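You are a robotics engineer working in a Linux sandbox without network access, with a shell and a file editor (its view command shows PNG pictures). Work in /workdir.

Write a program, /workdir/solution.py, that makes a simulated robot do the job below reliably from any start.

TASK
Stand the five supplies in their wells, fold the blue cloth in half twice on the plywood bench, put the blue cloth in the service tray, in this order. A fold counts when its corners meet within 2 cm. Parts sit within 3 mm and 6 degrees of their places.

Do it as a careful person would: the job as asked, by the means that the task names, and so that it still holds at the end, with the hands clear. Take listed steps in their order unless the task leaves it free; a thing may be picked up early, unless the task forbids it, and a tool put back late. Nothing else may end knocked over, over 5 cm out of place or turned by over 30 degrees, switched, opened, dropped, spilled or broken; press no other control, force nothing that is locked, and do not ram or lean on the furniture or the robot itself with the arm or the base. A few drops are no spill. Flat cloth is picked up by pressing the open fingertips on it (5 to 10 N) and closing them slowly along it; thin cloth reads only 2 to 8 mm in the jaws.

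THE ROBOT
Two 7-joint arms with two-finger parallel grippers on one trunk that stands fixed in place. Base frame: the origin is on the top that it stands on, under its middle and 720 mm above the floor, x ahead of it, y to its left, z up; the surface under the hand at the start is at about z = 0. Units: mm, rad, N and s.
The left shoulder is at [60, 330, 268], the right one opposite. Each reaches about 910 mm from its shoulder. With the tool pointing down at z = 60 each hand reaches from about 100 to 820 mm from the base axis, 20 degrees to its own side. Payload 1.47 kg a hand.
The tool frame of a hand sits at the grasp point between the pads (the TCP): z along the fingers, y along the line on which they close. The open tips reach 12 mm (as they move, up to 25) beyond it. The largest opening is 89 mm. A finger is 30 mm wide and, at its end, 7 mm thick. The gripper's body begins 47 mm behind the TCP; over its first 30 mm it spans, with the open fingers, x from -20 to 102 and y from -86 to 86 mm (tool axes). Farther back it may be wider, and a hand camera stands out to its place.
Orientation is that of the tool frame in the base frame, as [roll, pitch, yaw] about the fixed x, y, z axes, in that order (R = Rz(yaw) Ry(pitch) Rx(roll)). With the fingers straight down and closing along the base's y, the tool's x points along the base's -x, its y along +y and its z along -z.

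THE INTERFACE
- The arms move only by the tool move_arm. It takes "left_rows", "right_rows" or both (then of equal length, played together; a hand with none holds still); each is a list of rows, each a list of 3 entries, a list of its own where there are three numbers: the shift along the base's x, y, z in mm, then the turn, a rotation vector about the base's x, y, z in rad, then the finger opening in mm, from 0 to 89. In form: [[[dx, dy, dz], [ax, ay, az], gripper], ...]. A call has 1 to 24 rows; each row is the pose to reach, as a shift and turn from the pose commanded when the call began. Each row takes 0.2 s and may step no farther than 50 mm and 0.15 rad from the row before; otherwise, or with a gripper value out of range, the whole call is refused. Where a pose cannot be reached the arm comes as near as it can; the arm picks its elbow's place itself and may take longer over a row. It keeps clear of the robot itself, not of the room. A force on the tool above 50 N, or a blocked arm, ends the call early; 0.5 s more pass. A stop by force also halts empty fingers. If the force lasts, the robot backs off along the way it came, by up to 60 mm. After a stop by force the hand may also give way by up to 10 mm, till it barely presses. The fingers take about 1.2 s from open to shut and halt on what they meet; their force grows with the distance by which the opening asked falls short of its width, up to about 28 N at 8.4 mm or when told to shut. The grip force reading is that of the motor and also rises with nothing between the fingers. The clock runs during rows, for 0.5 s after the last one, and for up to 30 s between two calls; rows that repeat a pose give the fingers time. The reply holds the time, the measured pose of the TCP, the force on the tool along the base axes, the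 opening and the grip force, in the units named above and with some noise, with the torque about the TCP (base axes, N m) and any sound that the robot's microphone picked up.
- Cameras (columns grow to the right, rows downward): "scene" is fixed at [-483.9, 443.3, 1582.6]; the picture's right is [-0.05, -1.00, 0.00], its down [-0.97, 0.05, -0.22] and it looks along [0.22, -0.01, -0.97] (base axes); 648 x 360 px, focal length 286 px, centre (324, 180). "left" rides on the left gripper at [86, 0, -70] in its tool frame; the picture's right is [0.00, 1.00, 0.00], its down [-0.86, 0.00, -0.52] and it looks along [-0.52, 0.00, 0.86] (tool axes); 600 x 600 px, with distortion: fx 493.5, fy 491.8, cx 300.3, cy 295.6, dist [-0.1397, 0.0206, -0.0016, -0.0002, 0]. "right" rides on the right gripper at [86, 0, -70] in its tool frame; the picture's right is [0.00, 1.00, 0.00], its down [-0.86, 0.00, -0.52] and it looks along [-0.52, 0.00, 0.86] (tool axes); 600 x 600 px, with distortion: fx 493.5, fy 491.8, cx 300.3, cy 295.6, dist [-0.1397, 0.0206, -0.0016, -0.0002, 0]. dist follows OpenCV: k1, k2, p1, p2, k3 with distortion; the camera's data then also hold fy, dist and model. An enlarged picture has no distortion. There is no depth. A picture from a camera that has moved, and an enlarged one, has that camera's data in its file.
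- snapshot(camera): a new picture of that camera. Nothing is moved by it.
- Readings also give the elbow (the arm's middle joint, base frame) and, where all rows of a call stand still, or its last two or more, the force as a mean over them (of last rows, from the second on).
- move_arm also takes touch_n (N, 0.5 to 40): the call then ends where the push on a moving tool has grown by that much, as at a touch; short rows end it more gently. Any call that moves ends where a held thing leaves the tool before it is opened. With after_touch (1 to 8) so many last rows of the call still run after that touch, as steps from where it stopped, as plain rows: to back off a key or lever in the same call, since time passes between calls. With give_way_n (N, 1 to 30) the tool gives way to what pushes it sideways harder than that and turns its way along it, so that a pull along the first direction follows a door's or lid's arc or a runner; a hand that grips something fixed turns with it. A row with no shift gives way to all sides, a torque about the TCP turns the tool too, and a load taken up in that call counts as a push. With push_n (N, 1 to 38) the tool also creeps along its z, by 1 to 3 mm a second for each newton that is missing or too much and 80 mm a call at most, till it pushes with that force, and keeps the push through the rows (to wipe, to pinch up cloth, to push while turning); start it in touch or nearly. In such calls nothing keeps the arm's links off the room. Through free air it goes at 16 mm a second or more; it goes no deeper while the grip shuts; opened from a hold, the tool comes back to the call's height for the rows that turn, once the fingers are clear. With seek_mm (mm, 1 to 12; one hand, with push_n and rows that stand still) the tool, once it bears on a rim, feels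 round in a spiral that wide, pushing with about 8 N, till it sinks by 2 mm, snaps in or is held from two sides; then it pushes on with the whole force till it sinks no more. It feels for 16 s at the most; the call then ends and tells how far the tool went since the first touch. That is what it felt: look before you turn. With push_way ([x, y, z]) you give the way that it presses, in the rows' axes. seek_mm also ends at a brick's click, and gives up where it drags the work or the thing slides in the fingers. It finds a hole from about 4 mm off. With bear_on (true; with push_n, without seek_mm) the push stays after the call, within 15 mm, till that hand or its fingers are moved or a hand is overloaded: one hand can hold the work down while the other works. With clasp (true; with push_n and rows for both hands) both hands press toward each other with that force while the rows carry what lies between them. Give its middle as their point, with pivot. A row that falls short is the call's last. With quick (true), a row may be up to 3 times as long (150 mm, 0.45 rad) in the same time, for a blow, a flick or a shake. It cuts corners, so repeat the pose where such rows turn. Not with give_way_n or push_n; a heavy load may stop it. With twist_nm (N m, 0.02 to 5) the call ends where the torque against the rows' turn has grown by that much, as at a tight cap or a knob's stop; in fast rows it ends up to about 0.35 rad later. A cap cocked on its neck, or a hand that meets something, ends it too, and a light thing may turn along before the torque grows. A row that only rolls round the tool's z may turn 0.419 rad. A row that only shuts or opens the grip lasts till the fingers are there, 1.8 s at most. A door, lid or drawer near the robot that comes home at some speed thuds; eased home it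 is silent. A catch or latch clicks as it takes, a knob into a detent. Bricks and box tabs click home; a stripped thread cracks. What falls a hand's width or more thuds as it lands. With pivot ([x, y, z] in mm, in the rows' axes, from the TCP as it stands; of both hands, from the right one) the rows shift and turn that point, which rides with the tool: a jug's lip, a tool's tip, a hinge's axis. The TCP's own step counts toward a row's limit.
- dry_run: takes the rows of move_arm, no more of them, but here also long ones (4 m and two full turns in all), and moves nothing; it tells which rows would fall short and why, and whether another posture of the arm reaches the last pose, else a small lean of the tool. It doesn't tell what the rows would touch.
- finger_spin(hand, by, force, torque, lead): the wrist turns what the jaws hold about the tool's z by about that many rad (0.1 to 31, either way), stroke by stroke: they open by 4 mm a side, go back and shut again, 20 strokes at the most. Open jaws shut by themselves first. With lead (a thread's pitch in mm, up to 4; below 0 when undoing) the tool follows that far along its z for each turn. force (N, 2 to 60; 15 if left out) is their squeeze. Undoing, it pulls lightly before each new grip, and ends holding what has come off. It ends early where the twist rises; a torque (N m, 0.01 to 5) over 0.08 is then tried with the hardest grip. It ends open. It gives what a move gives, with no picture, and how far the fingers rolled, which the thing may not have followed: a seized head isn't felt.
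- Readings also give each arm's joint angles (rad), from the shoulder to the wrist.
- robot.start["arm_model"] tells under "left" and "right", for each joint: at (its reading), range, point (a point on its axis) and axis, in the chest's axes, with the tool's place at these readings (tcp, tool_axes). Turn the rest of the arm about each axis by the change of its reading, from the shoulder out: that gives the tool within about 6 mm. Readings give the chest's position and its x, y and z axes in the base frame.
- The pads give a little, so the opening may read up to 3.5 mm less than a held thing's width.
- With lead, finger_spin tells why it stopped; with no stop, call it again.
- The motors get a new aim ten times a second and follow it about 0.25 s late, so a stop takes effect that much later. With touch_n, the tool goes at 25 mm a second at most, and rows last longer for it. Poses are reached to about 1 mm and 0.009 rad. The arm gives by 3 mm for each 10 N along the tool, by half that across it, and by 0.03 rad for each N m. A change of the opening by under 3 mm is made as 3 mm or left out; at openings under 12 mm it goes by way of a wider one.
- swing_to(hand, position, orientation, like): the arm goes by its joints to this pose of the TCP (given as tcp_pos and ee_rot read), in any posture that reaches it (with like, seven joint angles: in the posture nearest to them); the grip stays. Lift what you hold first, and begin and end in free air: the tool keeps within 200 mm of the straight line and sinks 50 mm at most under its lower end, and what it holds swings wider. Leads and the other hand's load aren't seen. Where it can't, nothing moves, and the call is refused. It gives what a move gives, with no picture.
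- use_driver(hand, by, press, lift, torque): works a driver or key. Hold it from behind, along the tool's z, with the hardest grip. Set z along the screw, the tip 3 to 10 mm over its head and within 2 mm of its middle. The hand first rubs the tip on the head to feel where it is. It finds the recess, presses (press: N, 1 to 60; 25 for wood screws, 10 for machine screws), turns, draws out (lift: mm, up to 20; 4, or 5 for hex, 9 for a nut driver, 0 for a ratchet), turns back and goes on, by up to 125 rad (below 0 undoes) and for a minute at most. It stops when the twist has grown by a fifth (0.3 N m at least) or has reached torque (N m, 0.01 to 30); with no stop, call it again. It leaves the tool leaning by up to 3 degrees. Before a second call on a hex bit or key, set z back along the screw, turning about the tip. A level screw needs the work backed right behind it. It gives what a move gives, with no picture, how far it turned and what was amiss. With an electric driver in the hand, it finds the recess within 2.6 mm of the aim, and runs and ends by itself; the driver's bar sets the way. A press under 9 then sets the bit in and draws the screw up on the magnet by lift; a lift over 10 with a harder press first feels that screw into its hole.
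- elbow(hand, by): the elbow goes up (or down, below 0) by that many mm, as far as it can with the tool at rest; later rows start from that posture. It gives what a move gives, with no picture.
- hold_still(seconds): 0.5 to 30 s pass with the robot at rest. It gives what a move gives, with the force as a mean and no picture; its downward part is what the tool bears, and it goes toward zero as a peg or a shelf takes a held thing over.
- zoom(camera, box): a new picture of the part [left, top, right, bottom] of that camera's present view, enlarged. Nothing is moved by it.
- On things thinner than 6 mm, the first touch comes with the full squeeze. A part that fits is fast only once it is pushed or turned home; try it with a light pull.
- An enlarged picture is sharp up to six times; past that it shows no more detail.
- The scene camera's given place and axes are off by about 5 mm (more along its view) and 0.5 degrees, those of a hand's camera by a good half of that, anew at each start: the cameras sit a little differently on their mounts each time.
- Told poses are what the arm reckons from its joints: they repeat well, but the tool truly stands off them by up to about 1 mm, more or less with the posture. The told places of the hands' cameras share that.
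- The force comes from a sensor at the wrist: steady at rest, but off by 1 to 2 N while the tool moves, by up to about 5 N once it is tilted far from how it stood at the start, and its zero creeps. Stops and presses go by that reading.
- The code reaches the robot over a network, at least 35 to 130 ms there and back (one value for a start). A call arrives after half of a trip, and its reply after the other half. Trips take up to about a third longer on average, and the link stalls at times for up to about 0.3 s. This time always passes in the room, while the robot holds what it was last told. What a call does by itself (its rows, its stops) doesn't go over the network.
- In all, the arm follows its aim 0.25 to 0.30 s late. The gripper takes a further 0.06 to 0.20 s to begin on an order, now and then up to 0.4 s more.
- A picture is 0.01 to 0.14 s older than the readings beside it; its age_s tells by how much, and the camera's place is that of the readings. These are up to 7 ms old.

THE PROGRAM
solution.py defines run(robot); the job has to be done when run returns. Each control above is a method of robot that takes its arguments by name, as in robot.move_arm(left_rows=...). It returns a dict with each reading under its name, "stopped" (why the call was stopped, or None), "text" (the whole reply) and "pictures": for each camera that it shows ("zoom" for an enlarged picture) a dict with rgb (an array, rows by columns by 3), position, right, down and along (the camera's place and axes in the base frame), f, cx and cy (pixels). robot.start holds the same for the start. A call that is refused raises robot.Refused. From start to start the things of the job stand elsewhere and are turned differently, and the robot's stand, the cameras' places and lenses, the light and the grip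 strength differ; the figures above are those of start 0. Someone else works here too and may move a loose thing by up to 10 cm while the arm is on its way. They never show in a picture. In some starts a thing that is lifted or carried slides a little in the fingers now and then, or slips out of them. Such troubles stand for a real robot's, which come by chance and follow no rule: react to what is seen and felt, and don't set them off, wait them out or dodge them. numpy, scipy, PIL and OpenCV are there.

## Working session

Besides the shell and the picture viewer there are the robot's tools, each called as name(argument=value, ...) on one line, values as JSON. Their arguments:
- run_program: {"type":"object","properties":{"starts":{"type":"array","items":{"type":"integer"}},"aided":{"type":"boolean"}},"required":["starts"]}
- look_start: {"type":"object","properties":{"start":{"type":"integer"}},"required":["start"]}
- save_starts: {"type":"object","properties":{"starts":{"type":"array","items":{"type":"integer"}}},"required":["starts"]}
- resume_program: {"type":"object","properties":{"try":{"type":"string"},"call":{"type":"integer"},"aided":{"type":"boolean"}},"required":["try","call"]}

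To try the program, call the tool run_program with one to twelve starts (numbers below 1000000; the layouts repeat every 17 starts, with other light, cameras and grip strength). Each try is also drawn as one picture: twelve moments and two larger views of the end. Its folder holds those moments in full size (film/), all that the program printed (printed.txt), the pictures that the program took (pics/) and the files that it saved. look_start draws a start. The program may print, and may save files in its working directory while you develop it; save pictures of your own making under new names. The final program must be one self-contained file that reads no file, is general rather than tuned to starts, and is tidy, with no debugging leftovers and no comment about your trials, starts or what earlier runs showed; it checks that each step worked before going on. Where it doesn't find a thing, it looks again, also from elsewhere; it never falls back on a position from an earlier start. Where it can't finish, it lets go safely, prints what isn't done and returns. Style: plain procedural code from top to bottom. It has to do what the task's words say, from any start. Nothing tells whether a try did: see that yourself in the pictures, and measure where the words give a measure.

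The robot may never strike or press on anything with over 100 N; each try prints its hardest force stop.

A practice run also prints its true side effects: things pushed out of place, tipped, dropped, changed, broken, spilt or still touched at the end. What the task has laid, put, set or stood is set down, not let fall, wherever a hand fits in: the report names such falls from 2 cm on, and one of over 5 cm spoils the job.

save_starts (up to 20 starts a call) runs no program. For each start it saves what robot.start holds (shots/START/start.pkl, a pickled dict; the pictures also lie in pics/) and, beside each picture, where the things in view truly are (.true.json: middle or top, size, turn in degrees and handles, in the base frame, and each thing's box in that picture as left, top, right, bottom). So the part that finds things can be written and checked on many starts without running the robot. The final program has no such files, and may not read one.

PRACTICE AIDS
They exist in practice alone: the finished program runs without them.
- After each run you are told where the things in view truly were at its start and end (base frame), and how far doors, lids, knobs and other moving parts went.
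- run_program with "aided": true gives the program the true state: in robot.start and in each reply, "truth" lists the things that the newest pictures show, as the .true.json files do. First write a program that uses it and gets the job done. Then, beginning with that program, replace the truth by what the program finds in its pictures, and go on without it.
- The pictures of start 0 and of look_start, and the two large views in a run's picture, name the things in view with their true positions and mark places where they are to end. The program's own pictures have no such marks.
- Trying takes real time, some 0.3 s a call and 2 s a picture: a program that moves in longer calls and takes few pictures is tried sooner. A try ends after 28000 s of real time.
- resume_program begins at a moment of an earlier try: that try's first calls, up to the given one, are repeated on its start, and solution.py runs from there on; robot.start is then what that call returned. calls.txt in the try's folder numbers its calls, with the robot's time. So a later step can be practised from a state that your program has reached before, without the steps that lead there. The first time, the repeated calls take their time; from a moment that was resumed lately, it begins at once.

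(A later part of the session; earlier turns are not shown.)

View /tmp/all.png

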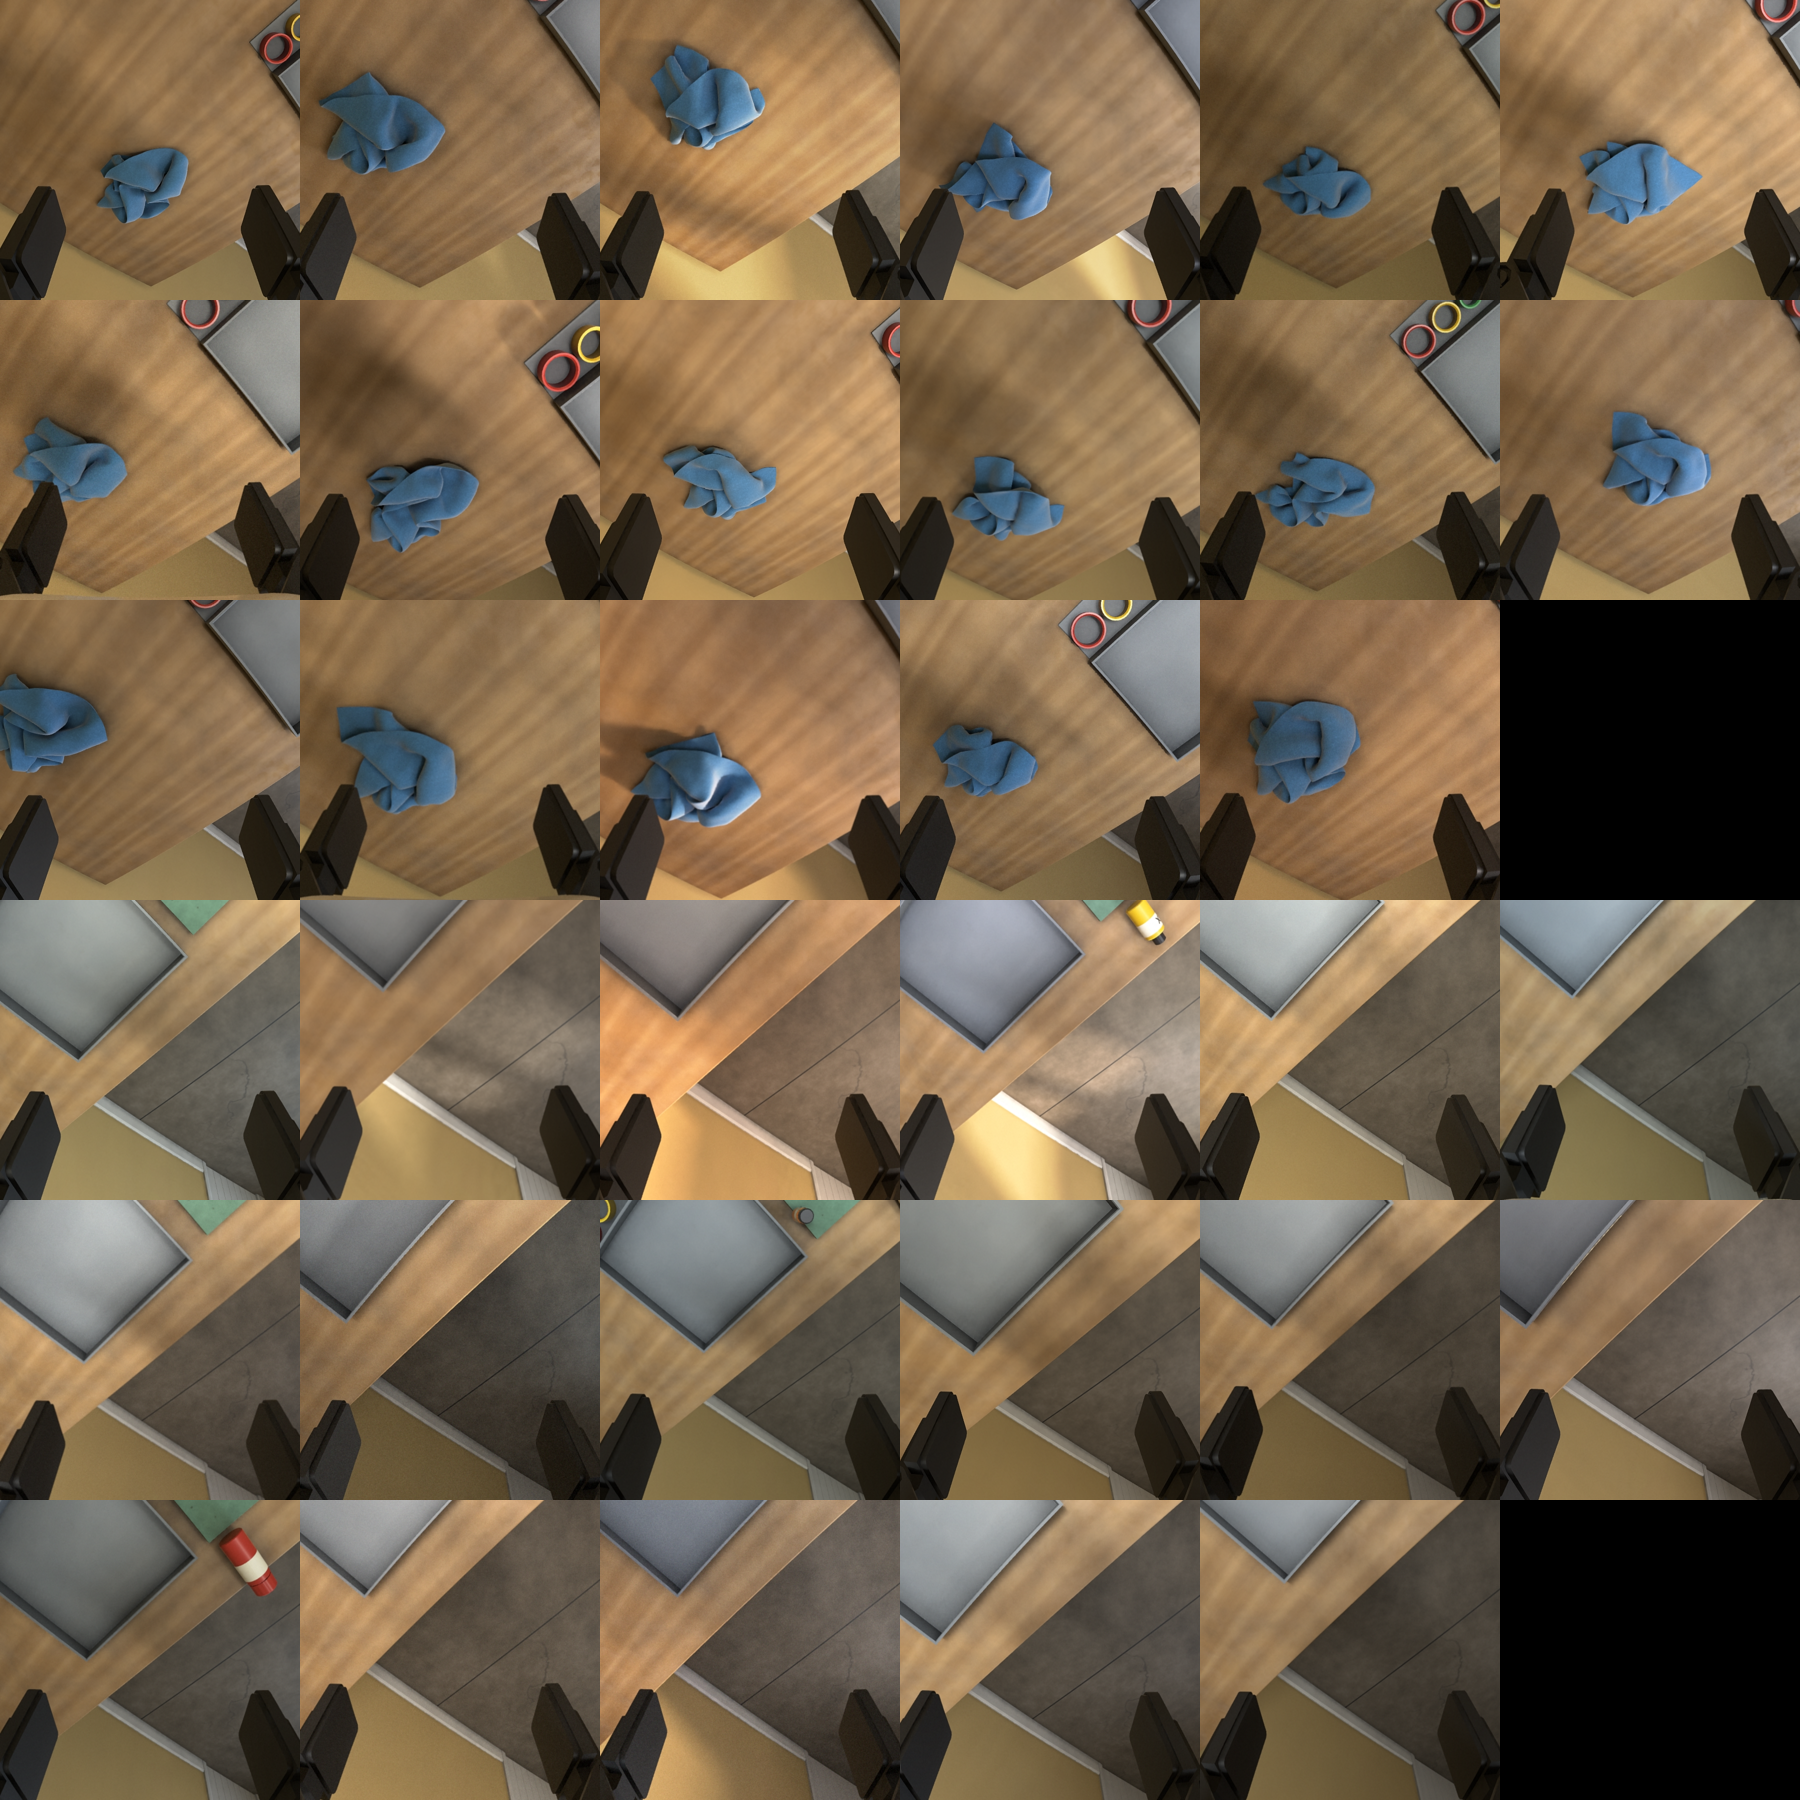

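```bash
cd /workdir; python3 -c "
from PIL import Image
a=Image.open('runs/002_start8/pics/000_scene.png').resize((1944,1080),Image.LANCZOS)
a.save('/tmp/a.png')
"; ls -R runs
```

```text
runs:
002_start8

runs/002_start8:
pics

runs/002_start8/pics:
000_left.json
000_left.png
000_right.json
000_right.png
000_scene.json
000_scene.png
```

View /tmp/a.png

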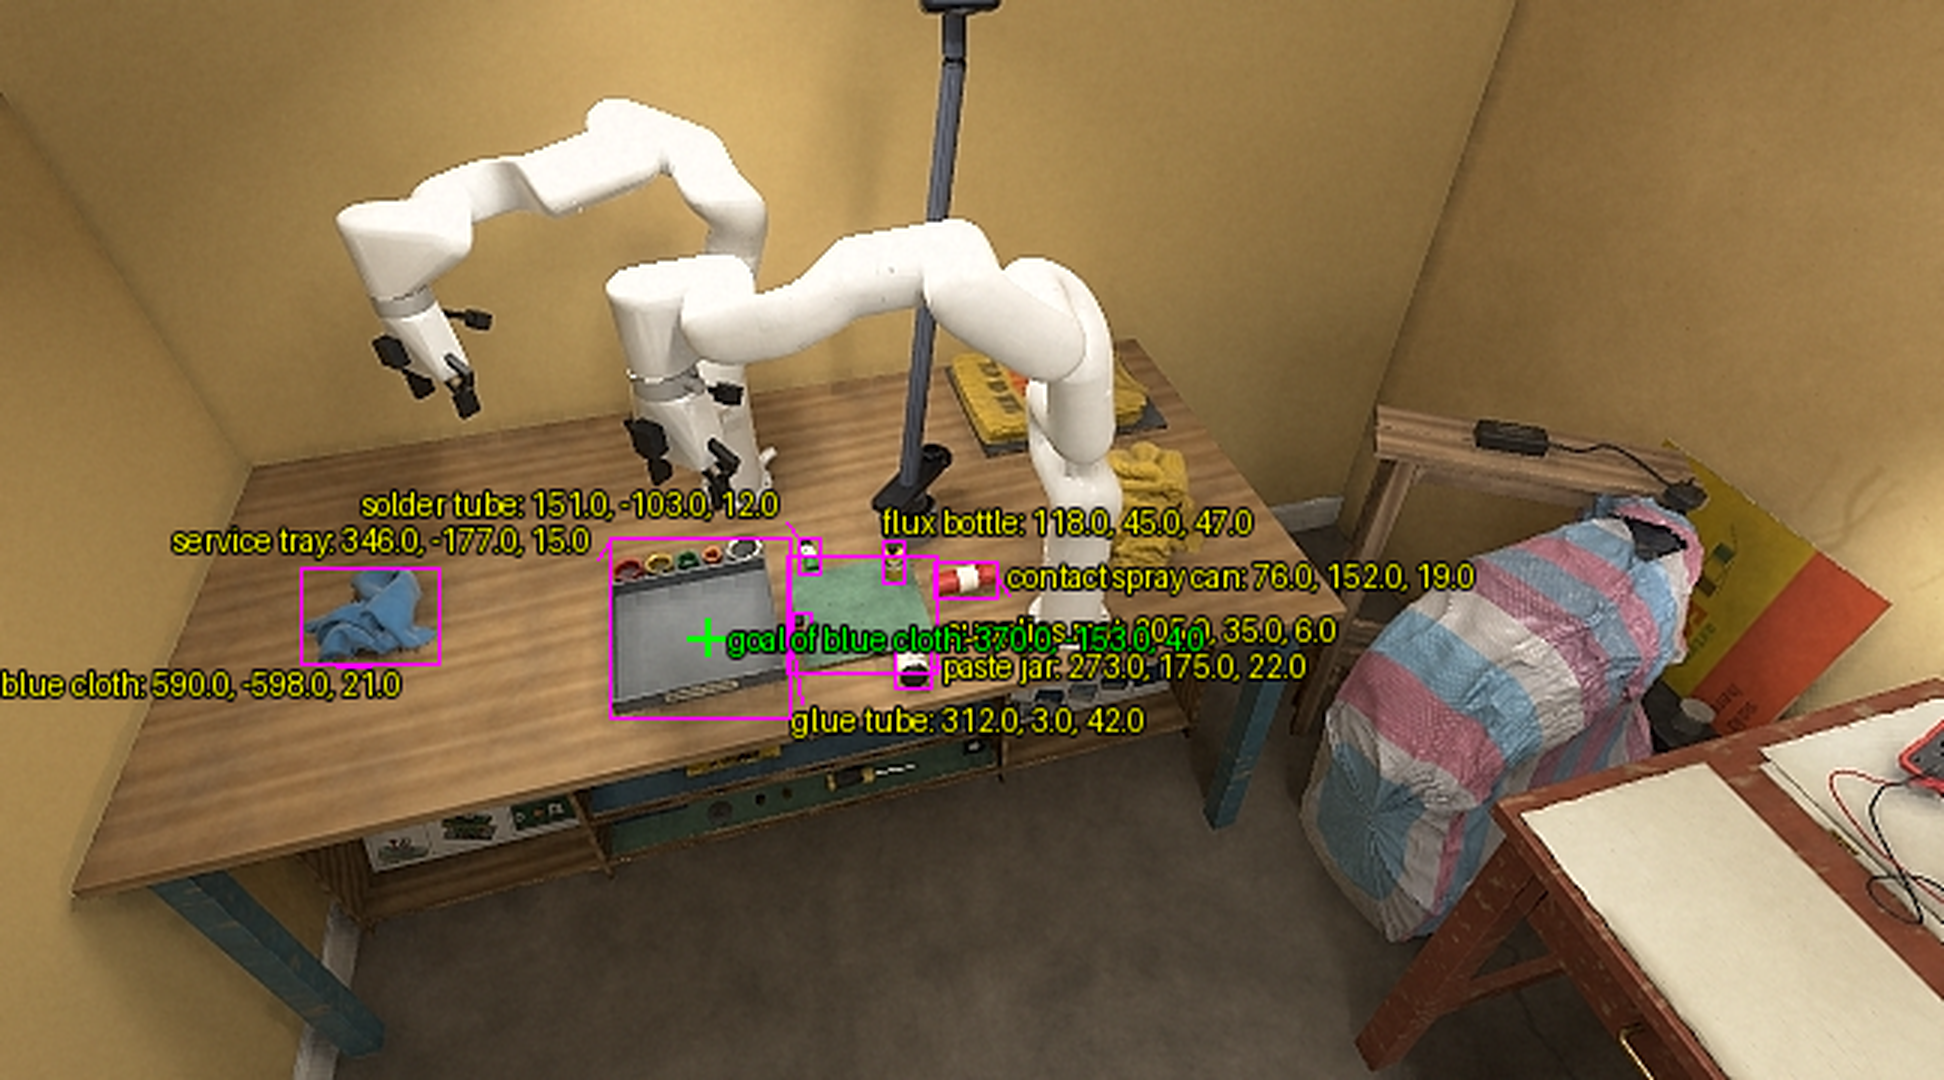

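```bash
mkdir -p /workdir/dev; cd /workdir; cat > dev/base0.py <<'E'
import numpy as np, cv2, time, pickle, json
from scipy.spatial.transform import Rotation as Rot
G={}
def upd(r):
    G['s']=r
    return r
def pose(h):
    s=G['s']; return np.array(s[h+'_tcp_pos'],float), Rot.from_euler('xyz',s[h+'_ee_rot']).as_matrix()
def down(yaw,tilt=0.0,az=None):
    "tool down; camera side at heading yaw+180 (yaw = heading the camera looks toward)"
    R=Rot.from_euler('z',yaw,degrees=True).as_matrix()@np.diag([-1.,1,-1])
    if tilt:
        a=np.radians(yaw if az is None else az)
        R=Rot.from_rotvec(np.radians(tilt)*np.array([np.sin(a),-np.cos(a),0])).as_matrix()@R
    return R
def go(tg,step=45.,rstep=0.14,**kw):
    "tg: {hand:(p,R,grip)}"
    rb=G['rb']
    n=1;D={}
    for h,(p,R,g) in tg.items():
        p0,R0=pose(h)
        dp=np.array(p,float)-p0; dr=Rot.from_matrix(R@R0.T).as_rotvec()
        D[h]=(dp,dr,g); n=max(n,int(np.ceil(np.linalg.norm(dp)/step)),int(np.ceil(np.linalg.norm(dr)/rstep)))
    k=0
    while k<n:
        m=min(24,n-k)
        a={h+'_rows':[[list(map(float,dp*i/n)),list(map(float,dr*i/n)),float(g)] for i in range(1,m+1)] for h,(dp,dr,g) in D.items()}
        r=upd(rb.move_arm(**a,**kw)); k+=m
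        if r['stopped']: print('stopped',r['stopped']); break
    return r
def snap(c):
    r=G['rb'].snapshot(camera=c); G['snap']=r
    return r['pictures'][c]
def cloth(r):
    for t in r.get('truth',[]) if not isinstance(r.get('truth'),dict) else r['truth']['things']:
        if t['name']=='blue cloth': return t
E
cat dev/base0.py > solution.py; cat >> solution.py <<'E'
def run(robot):
    G['rb']=robot; upd(robot.start)
    print(robot.start.keys()); print(robot.start.get('truth'))
    t=time.time()
    r=go({'left':([270,110,300],down(-45),89)})
    print(time.time()-t, r['text'], r.keys(), r['pictures'].keys())
    t=time.time();snap('left'); print(time.time()-t, G['snap']['text'], G['snap'].keys(), G['snap'].get('truth'))
    r=go({'left':([290,-130,250],down(-45),89)})
    snap('left')
    z=robot.zoom(camera='left',box=[200,200,400,400]); print({k:(v if k!='rgb' else v.shape) for k,v in z['pictures']['zoom'].items()})
    z=robot.zoom(camera='scene',box=[200,150,400,250]); print({k:(v if k!='rgb' else v.shape) for k,v in z['pictures']['zoom'].items()})
    r=go({'left':([400,100,300],down(-45),89)})
    c=np.array(cloth(robot.start)['centre'])
    t=time.time()
    go({'right':([c[0],c[1],150],down(0),89)})
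    snap('right')
    r=go({'right':([c[0],c[1],35],down(0),89)},step=20);print(r['text'])
    r=go({'right':([c[0],c[1],35],down(0),0)});print(r['text'])
    r=go({'right':([c[0],c[1],400],down(0),0)});print(r['text'], time.time()-t)
    snap('right'); print(cloth(G['snap']))
    z=robot.zoom(camera='scene',box=[40,50,240,250])
    print(robot.dry_run(left_rows=[[[300,-500,-280],[0,0,0],89]])['text'])
E
```

```text
(no output)
```

run_program(starts=[8], aided=true)

```text
start 8: the program ran to its end; ended at 18 s after 15 calls; force stops 0; side effects: screen cloth is still touched; picture: runs/003_start8/film.png
truly, at the start (base frame, mm): contact spray can middle [76.0, 152.0, 19.0], turned -132.0 degrees; flux bottle middle [118.0, 45.0, 47.0], turned 135.0 degrees; solder tube middle [151.0, -103.0, 12.0], turned 139.0 degrees; glue tube middle [312.0, 3.0, 42.0], turned -110.0 degrees; paste jar middle [273.0, 175.0, 22.0], turned -47.0 degrees; blue cloth middle [590.0, -598.0, 21.0], its own corners [[658.0, -687.0, 8.0], [667.0, -590.0, 1.0], [561.0, -501.0, 1.0], [540.0, -690.0, 1.0]], 20% lying open; plywood bench top [134.0, -219.0, 0.0], turned 135.0 degrees; service tray top [370.0, -153.0, 4.0], turned 135.0 degrees; service tray middle [346.0, -177.0, 15.0], turned 135.0 degrees; supplies mat middle [205.0, 35.0, 6.0], turned 135.0 degrees
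truly, at the end (base frame, mm): contact spray can middle [76.0, 152.0, 19.0], turned -132.0 degrees; flux bottle middle [118.0, 45.0, 47.0], turned 135.0 degrees; solder tube middle [151.0, -103.0, 12.0], turned 139.0 degrees; glue tube middle [312.0, 3.0, 42.0], turned -110.0 degrees; paste jar middle [273.0, 175.0, 22.0], turned -47.0 degrees; blue cloth middle [588.0, -603.0, 367.0], its own corners [[573.0, -664.0, 360.0], [672.0, -613.0, 276.0], [586.0, -527.0, 327.0], [532.0, -655.0, 315.0]], 15% lying open; plywood bench top [134.0, -219.0, 0.0], turned 135.0 degrees; service tray top [370.0, -153.0, 4.0], turned 135.0 degrees; supplies mat middle [205.0, 35.0, 6.0], turned 135.0 degrees; service tray middle [346.0, -177.0, 15.0], turned 135.0 degrees
ght_tcp_pos: [589.3, -598.3, 34.7]
right_ee_rot: [-3.142, 0.0, -3.141]
right_wrist_force: [0.0, 0.1, 0.2]
right_ft_torque: [-0.01, 0.01, 0.0]
right_gripper_width: 88.8
right_gripper_force: 0.7
right_joint angles: [-0.721, 0.681, 0.297, 1.693, -0.257, 0.808, 2.833]
right_elbow: [238.0, -466.0, 464.0]
right joints allow a turn about the tool's z of: [0.873, -6.283]
chest position: [0.1, 0.1, 268.0]
chest axes: [[1.0, 0.0, 0.0], [0.0, 1.0, 0.0], [0.0, 0.0, 1.0]]
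time: 14.5
left_tcp_pos: [399.0, 98.2, 300.4]
left_ee_rot: [3.14, 0.0, 2.358]
left_wrist_force: [0.2, -0.4, -0.1]
left_ft_torque: [0.06, 0.03, 0.0]
left_gripper_width: 88.8
left_gripper_force: 0.0
left_joint angles: [1.637, -0.393, -0.878, 2.065, -0.307, 1.347, -3.058]
left_elbow: [106.0, 408.0, 552.0]
right_tcp_pos: [590.8, -597.8, 34.8]
right_ee_rot: [3.14, 0.0, -3.14]
right_wrist_force: [-0.3, 0.0, 2.3]
right_ft_torque: [0.03, 0.03, 0.01]
right_gripper_width: 11.6
right_gripper_force: 6.5
right_joint angles: [-0.74, 0.688, 0.321, 1.688, -0.278, 0.813, 2.847]
right_elbow: [236.8, -468.9, 463.0]
right joints allow a turn about the tool's z of: [0.873, -6.283]
chest position: [0.1, 0.1, 268.0]
chest axes: [[1.0, 0.0, 0.0], [0.0, 1.0, 0.0], [0.0, 0.0, 1.0]]
time: 17.8
left_tcp_pos: [399.0, 98.2, 300.4]
left_ee_rot: [3.14, 0.0, 2.358]
left_wrist_force: [0.1, -0.2, -0.1]
left_ft_torque: [0.03, 0.02, 0.0]
left_gripper_width: 88.8
left_gripper_force: 0.1
left_joint angles: [1.637, -0.393, -0.878, 2.065, -0.307, 1.347, -3.058]
left_elbow: [106.0, 408.0, 552.0]
right_tcp_pos: [590.3, -597.6, 398.6]
right_ee_rot: [-3.142, 0.0, -3.14]
right_wrist_force: [0.0, 0.3, -0.3]
right_ft_torque: [-0.05, 0.01, 0.02]
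right_gripper_width: 7.2
right_gripper_force: 25.9
right_joint angles: [-0.609, 0.609, 0.319, 0.71, -0.187, 1.843, 2.744]
right_elbow: [240.0, -436.1, 479.9]
right joints allow a turn about the tool's z of: [0.349, -5.934]
chest position: [0.1, 0.1, 268.0]
chest axes: [[1.0, 0.0, 0.0], [0.0, 1.0, 0.0], [0.0, 0.0, 1.0]] 34.80931901931763
{'name': 'blue cloth', 'centre': [588.0, -602.0, 367.0], 'corners': [[511.0, -602.0, 378.0], [627.0, -678.0, 374.0], [674.0, -634.0, 292.0], [586.0, -527.0, 327.0]], 'top_z': 423.0, 'own_corners': [[575.0, -665.0, 359.0], [672.0, -612.0, 277.0], [586.0, -527.0, 327.0], [532.0, -654.0, 314.0]], 'lies_open': 0.15}
left hand would fall short: row 1 (row 1: joint 1 at its end (1 is at the shoulder); short by 412.0 mm and 0.0 rad; no clear posture reaches the last pose from here)
```

```bash
cd /workdir; ls -R runs/003_start8; cat runs/003_start8/calls.txt | cut -c1-250; grep -v -E "^(left|right|chest)" runs/003_start8/printed.txt | cut -c1-900
```

```text
runs/003_start8:
calls.txt
film
film.png
pics
printed.txt
solution.py

runs/003_start8/film:
00_0s.png
01_0s.png
02_8s.png
03_8s.png
04_8s.png
05_8s.png
06_15s.png
07_15s.png
08_15s.png
09_15s.png
10_18s.png
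11_18s.png

runs/003_start8/pics:
000_left.json
000_left.png
000_right.json
000_right.png
000_scene.json
000_scene.png
002_left.json
002_left.png
004_left.json
004_left.png
005_zoom.json
005_zoom.png
006_zoom.json
006_zoom.png
010_right.json
010_right.png
015_right.json
015_right.png
016_zoom.json
016_zoom.png
1 2.0 s move_arm
2 2.0 s snapshot
3 4.7 s move_arm
4 4.7 s snapshot
5 4.8 s zoom
6 4.9 s zoom
7 7.5 s move_arm
8 10.4 s move_arm
9 10.4 s snapshot
10 12.4 s move_arm
11 14.5 s move_arm
12 17.8 s move_arm
13 17.8 s snapshot
14 17.9 s zoom
15 17.9 s dry_run
dict_keys(['stopped', 'text', 'time', 'left_tcp_pos', 'left_ee_rot', 'left_wrist_force', 'left_ft_torque', 'left_gripper_width', 'left_gripper_force', 'left_joint angles', 'left_elbow', 'right_tcp_pos', 'right_ee_rot', 'right_wrist_force', 'right_ft_torque', 'right_gripper_width', 'right_gripper_force', 'right_joint angles', 'right_elbow', 'chest position', 'chest axes', 'truth', 'pictures', 'arm_model'])
[{'name': 'contact spray can', 'centre': [76.0, 152.0, 19.0], 'size': [38.0, 38.0, 100.0], 'yaw': -132.0, 'tilt': 90, 'foot_top_z': [-7.0, 45.0]}, {'name': 'flux bottle', 'centre': [118.0, 45.0, 47.0], 'size': [32.0, 32.0, 70.0], 'yaw': 135.0, 'tilt': 0, 'foot_top_z': [12.0, 82.0]}, {'name': 'solder tube', 'centre': [151.0, -103.0, 12.0], 'size': [24.0, 24.0, 70.0], 'yaw': 139.0, 'tilt': 90, 'foot_top_z': [-2.0, 26.0]}, {'name': 'glue tube', 'centre': [312.0, 3.0, 42.0], 'size': [20.0, 20.0, 60.0], 'yaw': -110.0, 'tilt': 0, 'foot_top_z': [12.0, 72.0]}, {'name': 'paste jar', 'centre': [273.0, 175.0, 22.0], 'size': [44.0, 44.0, 48.0], 'yaw': -47.0, 'tilt': 90, 'foot_top_z': [-9.0, 52.0]}, {'name': 'blue cloth', 'centre': [590.0, -598.0, 21.0], 'corners': [[561.0, -501.0, 1.0], [518.0, -677.0, 9.0], [658.0, -687.0,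 8.0], [690.0, -601.0, 4.0]], 'top_z': 61.0, 'own_corners': [[658.0, -687.0, 
1.8958604335784912 time: 2.0
1.3947672843933105 taken dict_keys(['stopped', 'text', 'taken', 'truth', 'pictures']) [{'name': 'contact spray can', 'centre': [76.0, 152.0, 19.0], 'size': [38.0, 38.0, 100.0], 'yaw': -132.0, 'tilt': 90, 'foot_top_z': [-7.0, 45.0]}, {'name': 'flux bottle', 'centre': [118.0, 45.0, 47.0], 'size': [32.0, 32.0, 70.0], 'yaw': 135.0, 'tilt': 0, 'foot_top_z': [12.0, 82.0]}, {'name': 'solder tube', 'centre': [151.0, -103.0, 12.0], 'size': [24.0, 24.0, 70.0], 'yaw': 139.0, 'tilt': 90, 'foot_top_z': [-2.0, 26.0]}, {'name': 'glue tube', 'centre': [312.0, 3.0, 42.0], 'size': [20.0, 20.0, 60.0], 'yaw': -110.0, 'tilt': 0, 'foot_top_z': [12.0, 72.0]}, {'name': 'paste jar', 'centre': [273.0, 175.0, 22.0], 'size': [44.0, 44.0, 48.0], 'yaw': -47.0, 'tilt': 90, 'foot_top_z': [-9.0, 52.0]}, {'name': 'blue cloth', 'centre': [590.0, -598.0, 21.0], 'corners': [[561.0, -501.0, 1.0], [518.0, -677.0, 9.0], [658.0
{'position': array([228.9, -68.6, 321. ]), 'right': array([ 7.061e-01,  7.081e-01, -4.000e-04]), 'down': array([ 0.6064, -0.6045,  0.5166]), 'along': array([ 0.3656, -0.3649, -0.8562]), 'f': 1458.4, 'cx': 300.7, 'cy': 286.2, 'age_s': 0.119, 'rgb': (600, 600, 3)}
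{'position': array([1028.8,  679. , 1106.4]), 'right': array([-0.4834,  0.8754,  0.    ]), 'down': array([ 0.5925,  0.3272, -0.7361]), 'along': array([-0.6444, -0.3558, -0.6769]), 'f': 1029.0, 'cx': 401.8, 'cy': 115.2, 'age_s': 0.11, 'rgb': (360, 648, 3)}
time: 12.4
time: 14.5
time: 17.8
{'name': 'blue cloth', 'centre': [588.0, -602.0, 367.0], 'corners': [[511.0, -602.0, 378.0], [627.0, -678.0, 374.0], [674.0, -634.0, 292.0], [586.0, -527.0, 327.0]], 'top_z': 423.0, 'own_corners': [[575.0, -665.0, 359.0], [672.0, -612.0, 277.0], [586.0, -527.0, 327.0], [532.0, -654.0, 314.0]], 'lies_open': 0.15}
```

View /workdir/runs/003_start8/film.png

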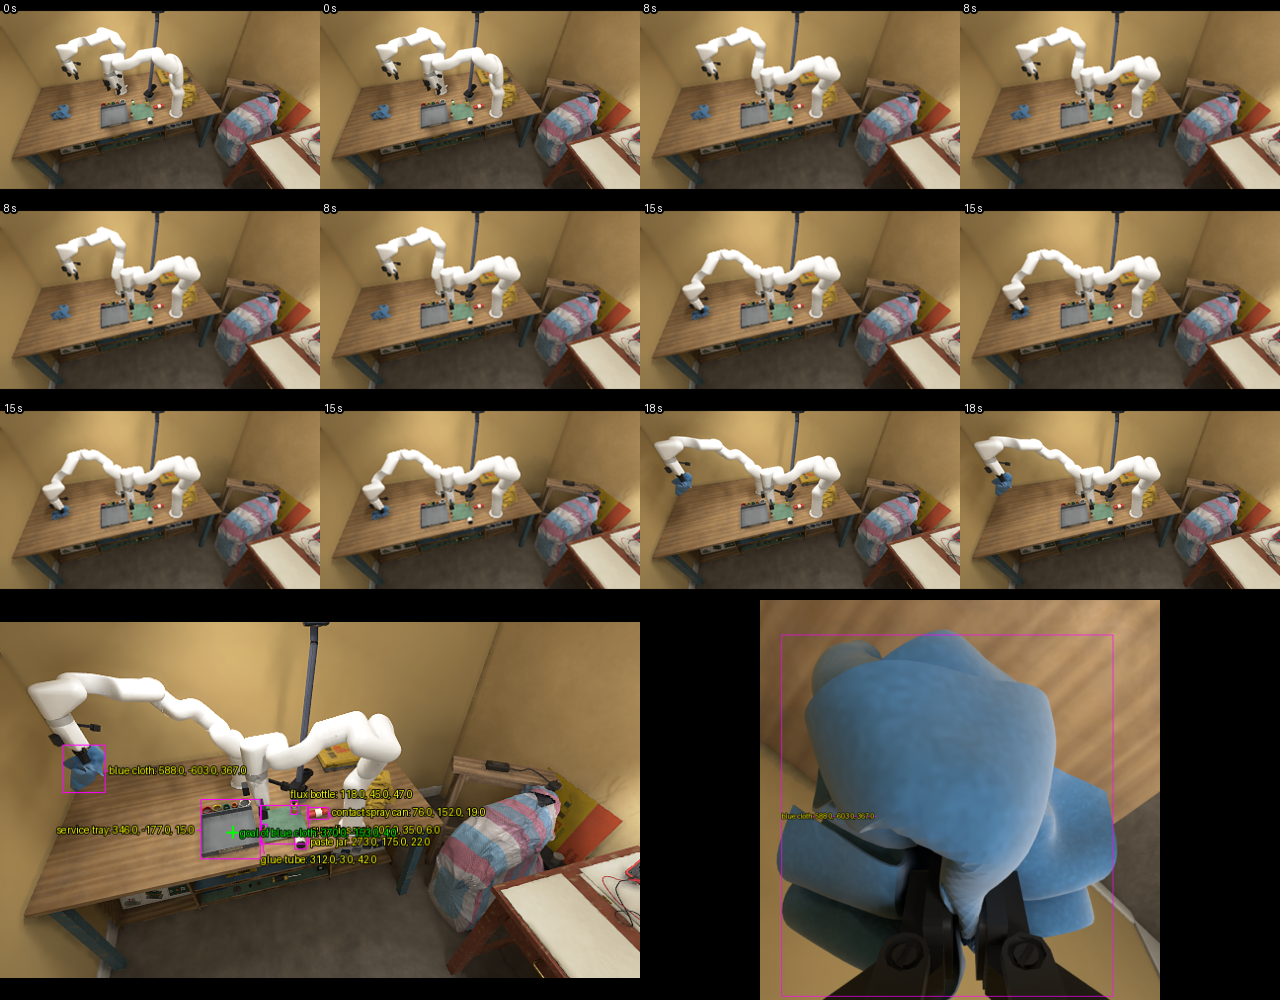

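```bash
cd /workdir; cat > dev/mont.py <<'E'
import sys,glob
from PIL import Image,ImageDraw
def mont(files,out='/tmp/m.png',cols=3,sz=600):
    n=len(files); rows=(n+cols-1)//cols
    W=Image.new('RGB',(sz*min(cols,n),sz*rows))
    for i,f in enumerate(files):
        im=Image.open(f).convert('RGB'); s=sz/max(im.size); im=im.resize((int(im.width*s),int(im.height*s)),Image.LANCZOS)
        ImageDraw.Draw(im).text((3,3),'/'.join(f.split('/')[-3:]).replace('pics/','')[:40],fill=(255,255,0))
        W.paste(im,((i%cols)*sz,(i//cols)*sz))
    W.save(out)
if __name__=='__main__':
    mont(sys.argv[3:],cols=int(sys.argv[1]),sz=int(sys.argv[2]))
E
python3 dev/mont.py 3 600 runs/003_start8/pics/00[245]*.png; cat runs/003_start8/pics/002_left.json; head -22 runs/003_start8/printed.txt | tail -20
```

```text
{"position": [208.6, 171.2, 370.4], "right": [0.7085, 0.7057, -0.0015], "down": [0.6053, -0.6066, 0.5154], "along": [0.3628, -0.3661, -0.857], "f": 493.5, "cx": 300.3, "cy": 295.6, "fy": 491.8, "dist": [-0.1397, 0.0206, -0.0016, -0.0002, 0], "model": "radial", "age_s": 0.116}1.8958604335784912 time: 2.0
left_tcp_pos: [269.8, 110.5, 299.9]
left_ee_rot: [-3.141, -0.002, 2.355]
left_wrist_force: [0.0, -0.2, -0.3]
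left_ft_torque: [0.04, 0.0, 0.01]
left_gripper_width: 88.8
left_gripper_force: 0.1
left_joint angles: [0.934, -0.606, -0.094, 2.374, -0.056, 1.374, -3.061]
left_elbow: [-9.9, 432.9, 539.2]
right_tcp_pos: [377.6, -547.4, 309.1]
right_ee_rot: [-3.142, 0.0, -3.141]
right_wrist_force: [-0.1, 0.0, 0.0]
right_ft_torque: [0.0, -0.01, 0.0]
right_gripper_width: 88.8
right_gripper_force: 0.0
right_joint angles: [-0.937, -0.335, 0.288, 2.131, 0.096, 1.335, 2.454]
right_elbow: [43.1, -282.0, 560.9]
left joints allow a turn about the tool's z of: [1.222, -6.283]
chest position: [0.1, 0.1, 268.0]
chest axes: [[1.0, 0.0001, 0.0], [-0.0001, 1.0, 0.0], [0.0, 0.0, 1.0]] dict_keys(['stopped', 'text', 'time', 'left_tcp_pos', 'left_ee_rot', 'left_wrist_force', 'left_ft_torque', 'left_gripper_width', 'left_gripper_force', 'left_joint angles', 'left_elbow', 'right_tcp_pos', 'right_ee_rot', 'right_wrist_force', 'right_ft_torque', 'right_gripper_width', 'right_gripper_force', 'right_joint angles', 'right_elbow', "left joints allow a turn about the tool's z of", 'chest position', 'chest axes', 'truth', 'pictures']) dict_keys([])
```

View /tmp/m.png

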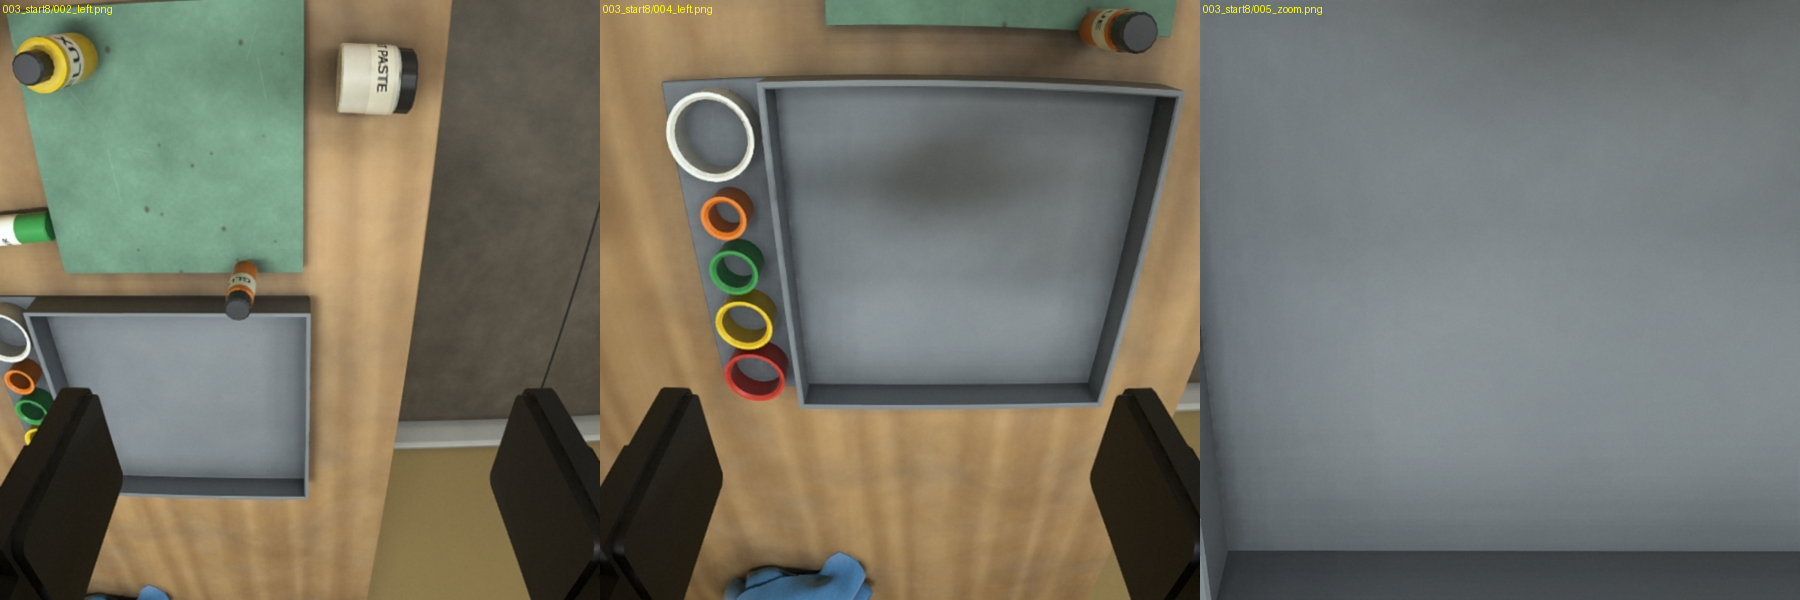

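```bash
cd /workdir; cat >> dev/base0.py <<'E'
def brief(r,h):
    print(r['time'],h,r[h+'_tcp_pos'],r[h+'_wrist_force'],'w',r[h+'_gripper_width'],r[h+'_gripper_force'],r['stopped'],r[h+'_joint angles'])
    std=('time:','left_','right_','chest','left joints','right joints')
    for l in r['text'].split('\n'):
        if not l.startswith(std): print('    >>',l)
def rows(h,lst,**kw):
    r=upd(G['rb'].move_arm(**{h+'_rows':[[list(map(float,a)),list(map(float,b)),float(g)] for a,b,g in lst]},**kw)); brief(r,h); return r
def look_at(campos,target,up=(0,0,1)):
    "tool pose for a camera at campos looking at target; picture down = -up"
    a=np.array(target,float)-campos; a/=np.linalg.norm(a)
    d=-np.array(up,float); d=d-a*(d@a); d/=np.linalg.norm(d); r=np.cross(d,a)
    C=np.array([[0,1,0],[-0.856,0,-0.517],[-0.517,0,0.856]]).T
    R=Rot.from_matrix(np.array([r,d,a]).T@C.T).as_matrix()
    return np.array(campos,float)-R@np.array([86,0,-70.]),R
def tc():
    c=cloth(G['snap']); print('   cloth',c and (c['own_corners'],c['lies_open'],c['top_z'])); return c
E
cat dev/base0.py > solution.py; cat >> solution.py <<'E'
def run(robot):
    G['rb']=robot; upd(robot.start); Z=(0,0,0)
    c=cloth(robot.start); C=np.array(c['own_corners']); m=np.array(c['centre'])
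    k=C[2]; d=m[:2]-k[:2]; d/=np.linalg.norm(d)
    p=k[:2]+d*18
    yaw=np.degrees(np.arctan2(d[1],d[0]))+90
    print(k,yaw)
    go({'right':([p[0],p[1],100],down(yaw),50)})
    snap('right')
    brief(go({'right':([p[0],p[1],35],down(yaw),50)}),'right')
    rows('right',[((0,0,-i*5),Z,50) for i in range(1,8)],touch_n=4)
    snap('right')
    rows('right',[(Z,Z,g) for g in (50,44,38,32,26,20,14,8,0,0,0)],push_n=7)
    snap('right')
    brief(go({'right':([p[0],p[1],480],down(yaw),0)}),'right')
    snap('right'); tc()
    P,R=look_at(np.array([330,-60,330.]),[p[0],p[1],260],up=(0,0,-1))
    print(P,R)
    brief(go({'left':(P,R,89)}),'left')
    snap('left'); tc()
    for y in (60,120):
        brief(go({'right':([p[0],p[1],480],down(yaw+y),0)}),'right')
        snap('left'); tc()
    brief(go({'right':([p[0],p[1],480],down(yaw+180),0)}),'right')
    snap('left'); tc()
E
```

```text
(no output)
```

run_program(starts=[8], aided=true)

```text
start 8: the program ran to its end; ended at 24 s after 17 calls; force stops 0; side effects: screen cloth is still touched; picture: runs/004_start8/film.png
truly, at the start (base frame, mm): contact spray can middle [76.0, 152.0, 19.0], turned -132.0 degrees; flux bottle middle [118.0, 45.0, 47.0], turned 135.0 degrees; solder tube middle [151.0, -103.0, 12.0], turned 139.0 degrees; glue tube middle [312.0, 3.0, 42.0], turned -110.0 degrees; paste jar middle [273.0, 175.0, 22.0], turned -47.0 degrees; blue cloth middle [590.0, -598.0, 21.0], its own corners [[658.0, -687.0, 8.0], [667.0, -590.0, 1.0], [561.0, -501.0, 1.0], [540.0, -690.0, 1.0]], 20% lying open; plywood bench top [134.0, -219.0, 0.0], turned 135.0 degrees; service tray top [370.0, -153.0, 4.0], turned 135.0 degrees; service tray middle [346.0, -177.0, 15.0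], turned 135.0 degrees; supplies mat middle [205.0, 35.0, 6.0], turned 135.0 degrees
truly, at the end (base frame, mm): contact spray can middle [76.0, 152.0, 19.0], turned -132.0 degrees; flux bottle middle [118.0, 45.0, 47.0], turned 135.0 degrees; solder tube middle [151.0, -103.0, 12.0], turned 139.0 degrees; glue tube middle [312.0, 3.0, 42.0], turned -110.0 degrees; paste jar middle [273.0, 175.0, 22.0], turned -47.0 degrees; blue cloth middle [567.0, -511.0, 269.0], its own corners [[562.0, -526.0, 53.0], [557.0, -564.0, 191.0], [582.0, -515.0, 466.0], [621.0, -539.0, 205.0]], 10% lying open; plywood bench top [134.0, -219.0, 0.0], turned 135.0 degrees; service tray top [370.0, -153.0, 4.0], turned 135.0 degrees; service tray middle [346.0, -177.0, 15.0], turned 135.0 degrees; supplies mat middle [205.0, 35.0, 6.0], turned 135.0 degrees
561. -501.    1.] 16.64503821467595
4.7 right [565.9, -518.2, 34.0] [0.0, -0.1, 0.5] w 50.0 0.0 None [-0.707, 0.543, 0.372, 1.946, -0.288, 0.705, 2.684]
6.0 right [567.2, -518.6, 28.2] [0.0, 0.6, 1.8] w 50.0 0.1 stopped in row 4 (right hand): the force on the tool changed by as much as was asked; the commanded pose now lies on the row's line, as far along as the tool got [-0.695, 0.557, 0.36, 1.944, -0.291, 0.691, 2.686]
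    >> stopped in row 4 (right hand): the force on the tool changed by as much as was asked; the commanded pose now lies on the row's line, as far along as the tool got
10.5 right [567.5, -519.8, 29.3] [0.5, -1.1, 6.7] w 4.4 17.2 None [-0.688, 0.553, 0.351, 1.941, -0.293, 0.693, 2.693]
13.8 right [564.7, -516.3, 475.4] [-0.1, 0.0, -0.1] w 3.6 27.7 None [-0.475, 0.613, 0.398, 0.431, -0.257, 2.122, 2.569]
   cloth ([[563.0, -528.0, 51.0], [542.0, -476.0, 194.0], [554.0, -520.0, 461.0], [520.0, -484.0, 204.0]], 0.09, 461.0)
[ 379.68821163 -156.4168482   353.04068158] [[-2.87438970e-01  8.88903510e-01  3.56692289e-01]
 [ 5.57757234e-01  4.58094478e-01 -6.92138943e-01]
 [-7.78643504e-01 -5.55111512e-17 -6.27466568e-01]]
16.6 left [379.5, -156.5, 352.3] [-0.3, 0.7, 0.7] w 88.8 0.1 None [1.92, -0.229, -0.937, 2.262, -0.295, 0.134, -3.058]
   cloth ([[571.0, -514.0, 51.0], [569.0, -463.0, 191.0], [554.0, -520.0, 461.0], [507.0, -497.0, 202.0]], 0.11, 461.0)
18.9 right [564.2, -517.1, 477.5] [0.1, 0.2, -0.1] w 3.6 28.1 None [-0.422, 0.592, 0.213, 0.447, -0.136, 2.107, 1.813]
    >> right hand out of reach, approached as far as the arm can: row 6 (row 6: the arm is stretched; short by 2.0 mm and 0.07 rad)
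   cloth ([[569.0, -513.0, 52.0], [530.0, -477.0, 192.0], [557.0, -528.0, 464.0], [508.0, -536.0, 204.0]], 0.1, 464.0)
21.3 right [564.6, -517.1, 477.3] [0.0, 0.2, -0.2] w 3.6 28.1 None [-0.401, 0.661, 0.211, 0.318, -0.154, 2.164, 0.717]
    >> right hand out of reach, approached as far as the arm can: row 9 (row 9: the arm is stretched; short by 3.0 mm and 0.14 rad)
   cloth ([[555.0, -515.0, 52.0], [521.0, -529.0, 190.0], [572.0, -530.0, 464.0], [561.0, -576.0, 203.0]], 0.1, 464.0)
24.0 right [564.6, -517.6, 478.6] [0.0, 0.0, -0.3] w 3.6 27.4 None [-0.387, 0.62, 0.12, 0.389, -0.084, 2.128, -0.496]
    >> right hand out of reach, approached as far as the arm can: row 10 (row 10: the arm is stretched; short by 2.0 mm and 0.14 rad)
   cloth ([[561.0, -527.0, 53.0], [557.0, -564.0, 191.0], [582.0, -515.0, 466.0], [621.0, -539.0, 205.0]], 0.1, 466.0)
```

```bash
cd /workdir; ls runs/004_start8/pics/*.png; python3 dev/mont.py 4 450 $(ls runs/004_start8/pics/*.png | grep -v 000_)
```

```text
runs/004_start8/pics/000_left.png
runs/004_start8/pics/000_right.png
runs/004_start8/pics/000_scene.png
runs/004_start8/pics/002_right.png
runs/004_start8/pics/006_right.png
runs/004_start8/pics/008_right.png
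runs/004_start8/pics/011_right.png
runs/004_start8/pics/013_left.png
runs/004_start8/pics/016_left.png
runs/004_start8/pics/018_left.png
runs/004_start8/pics/021_left.png
```

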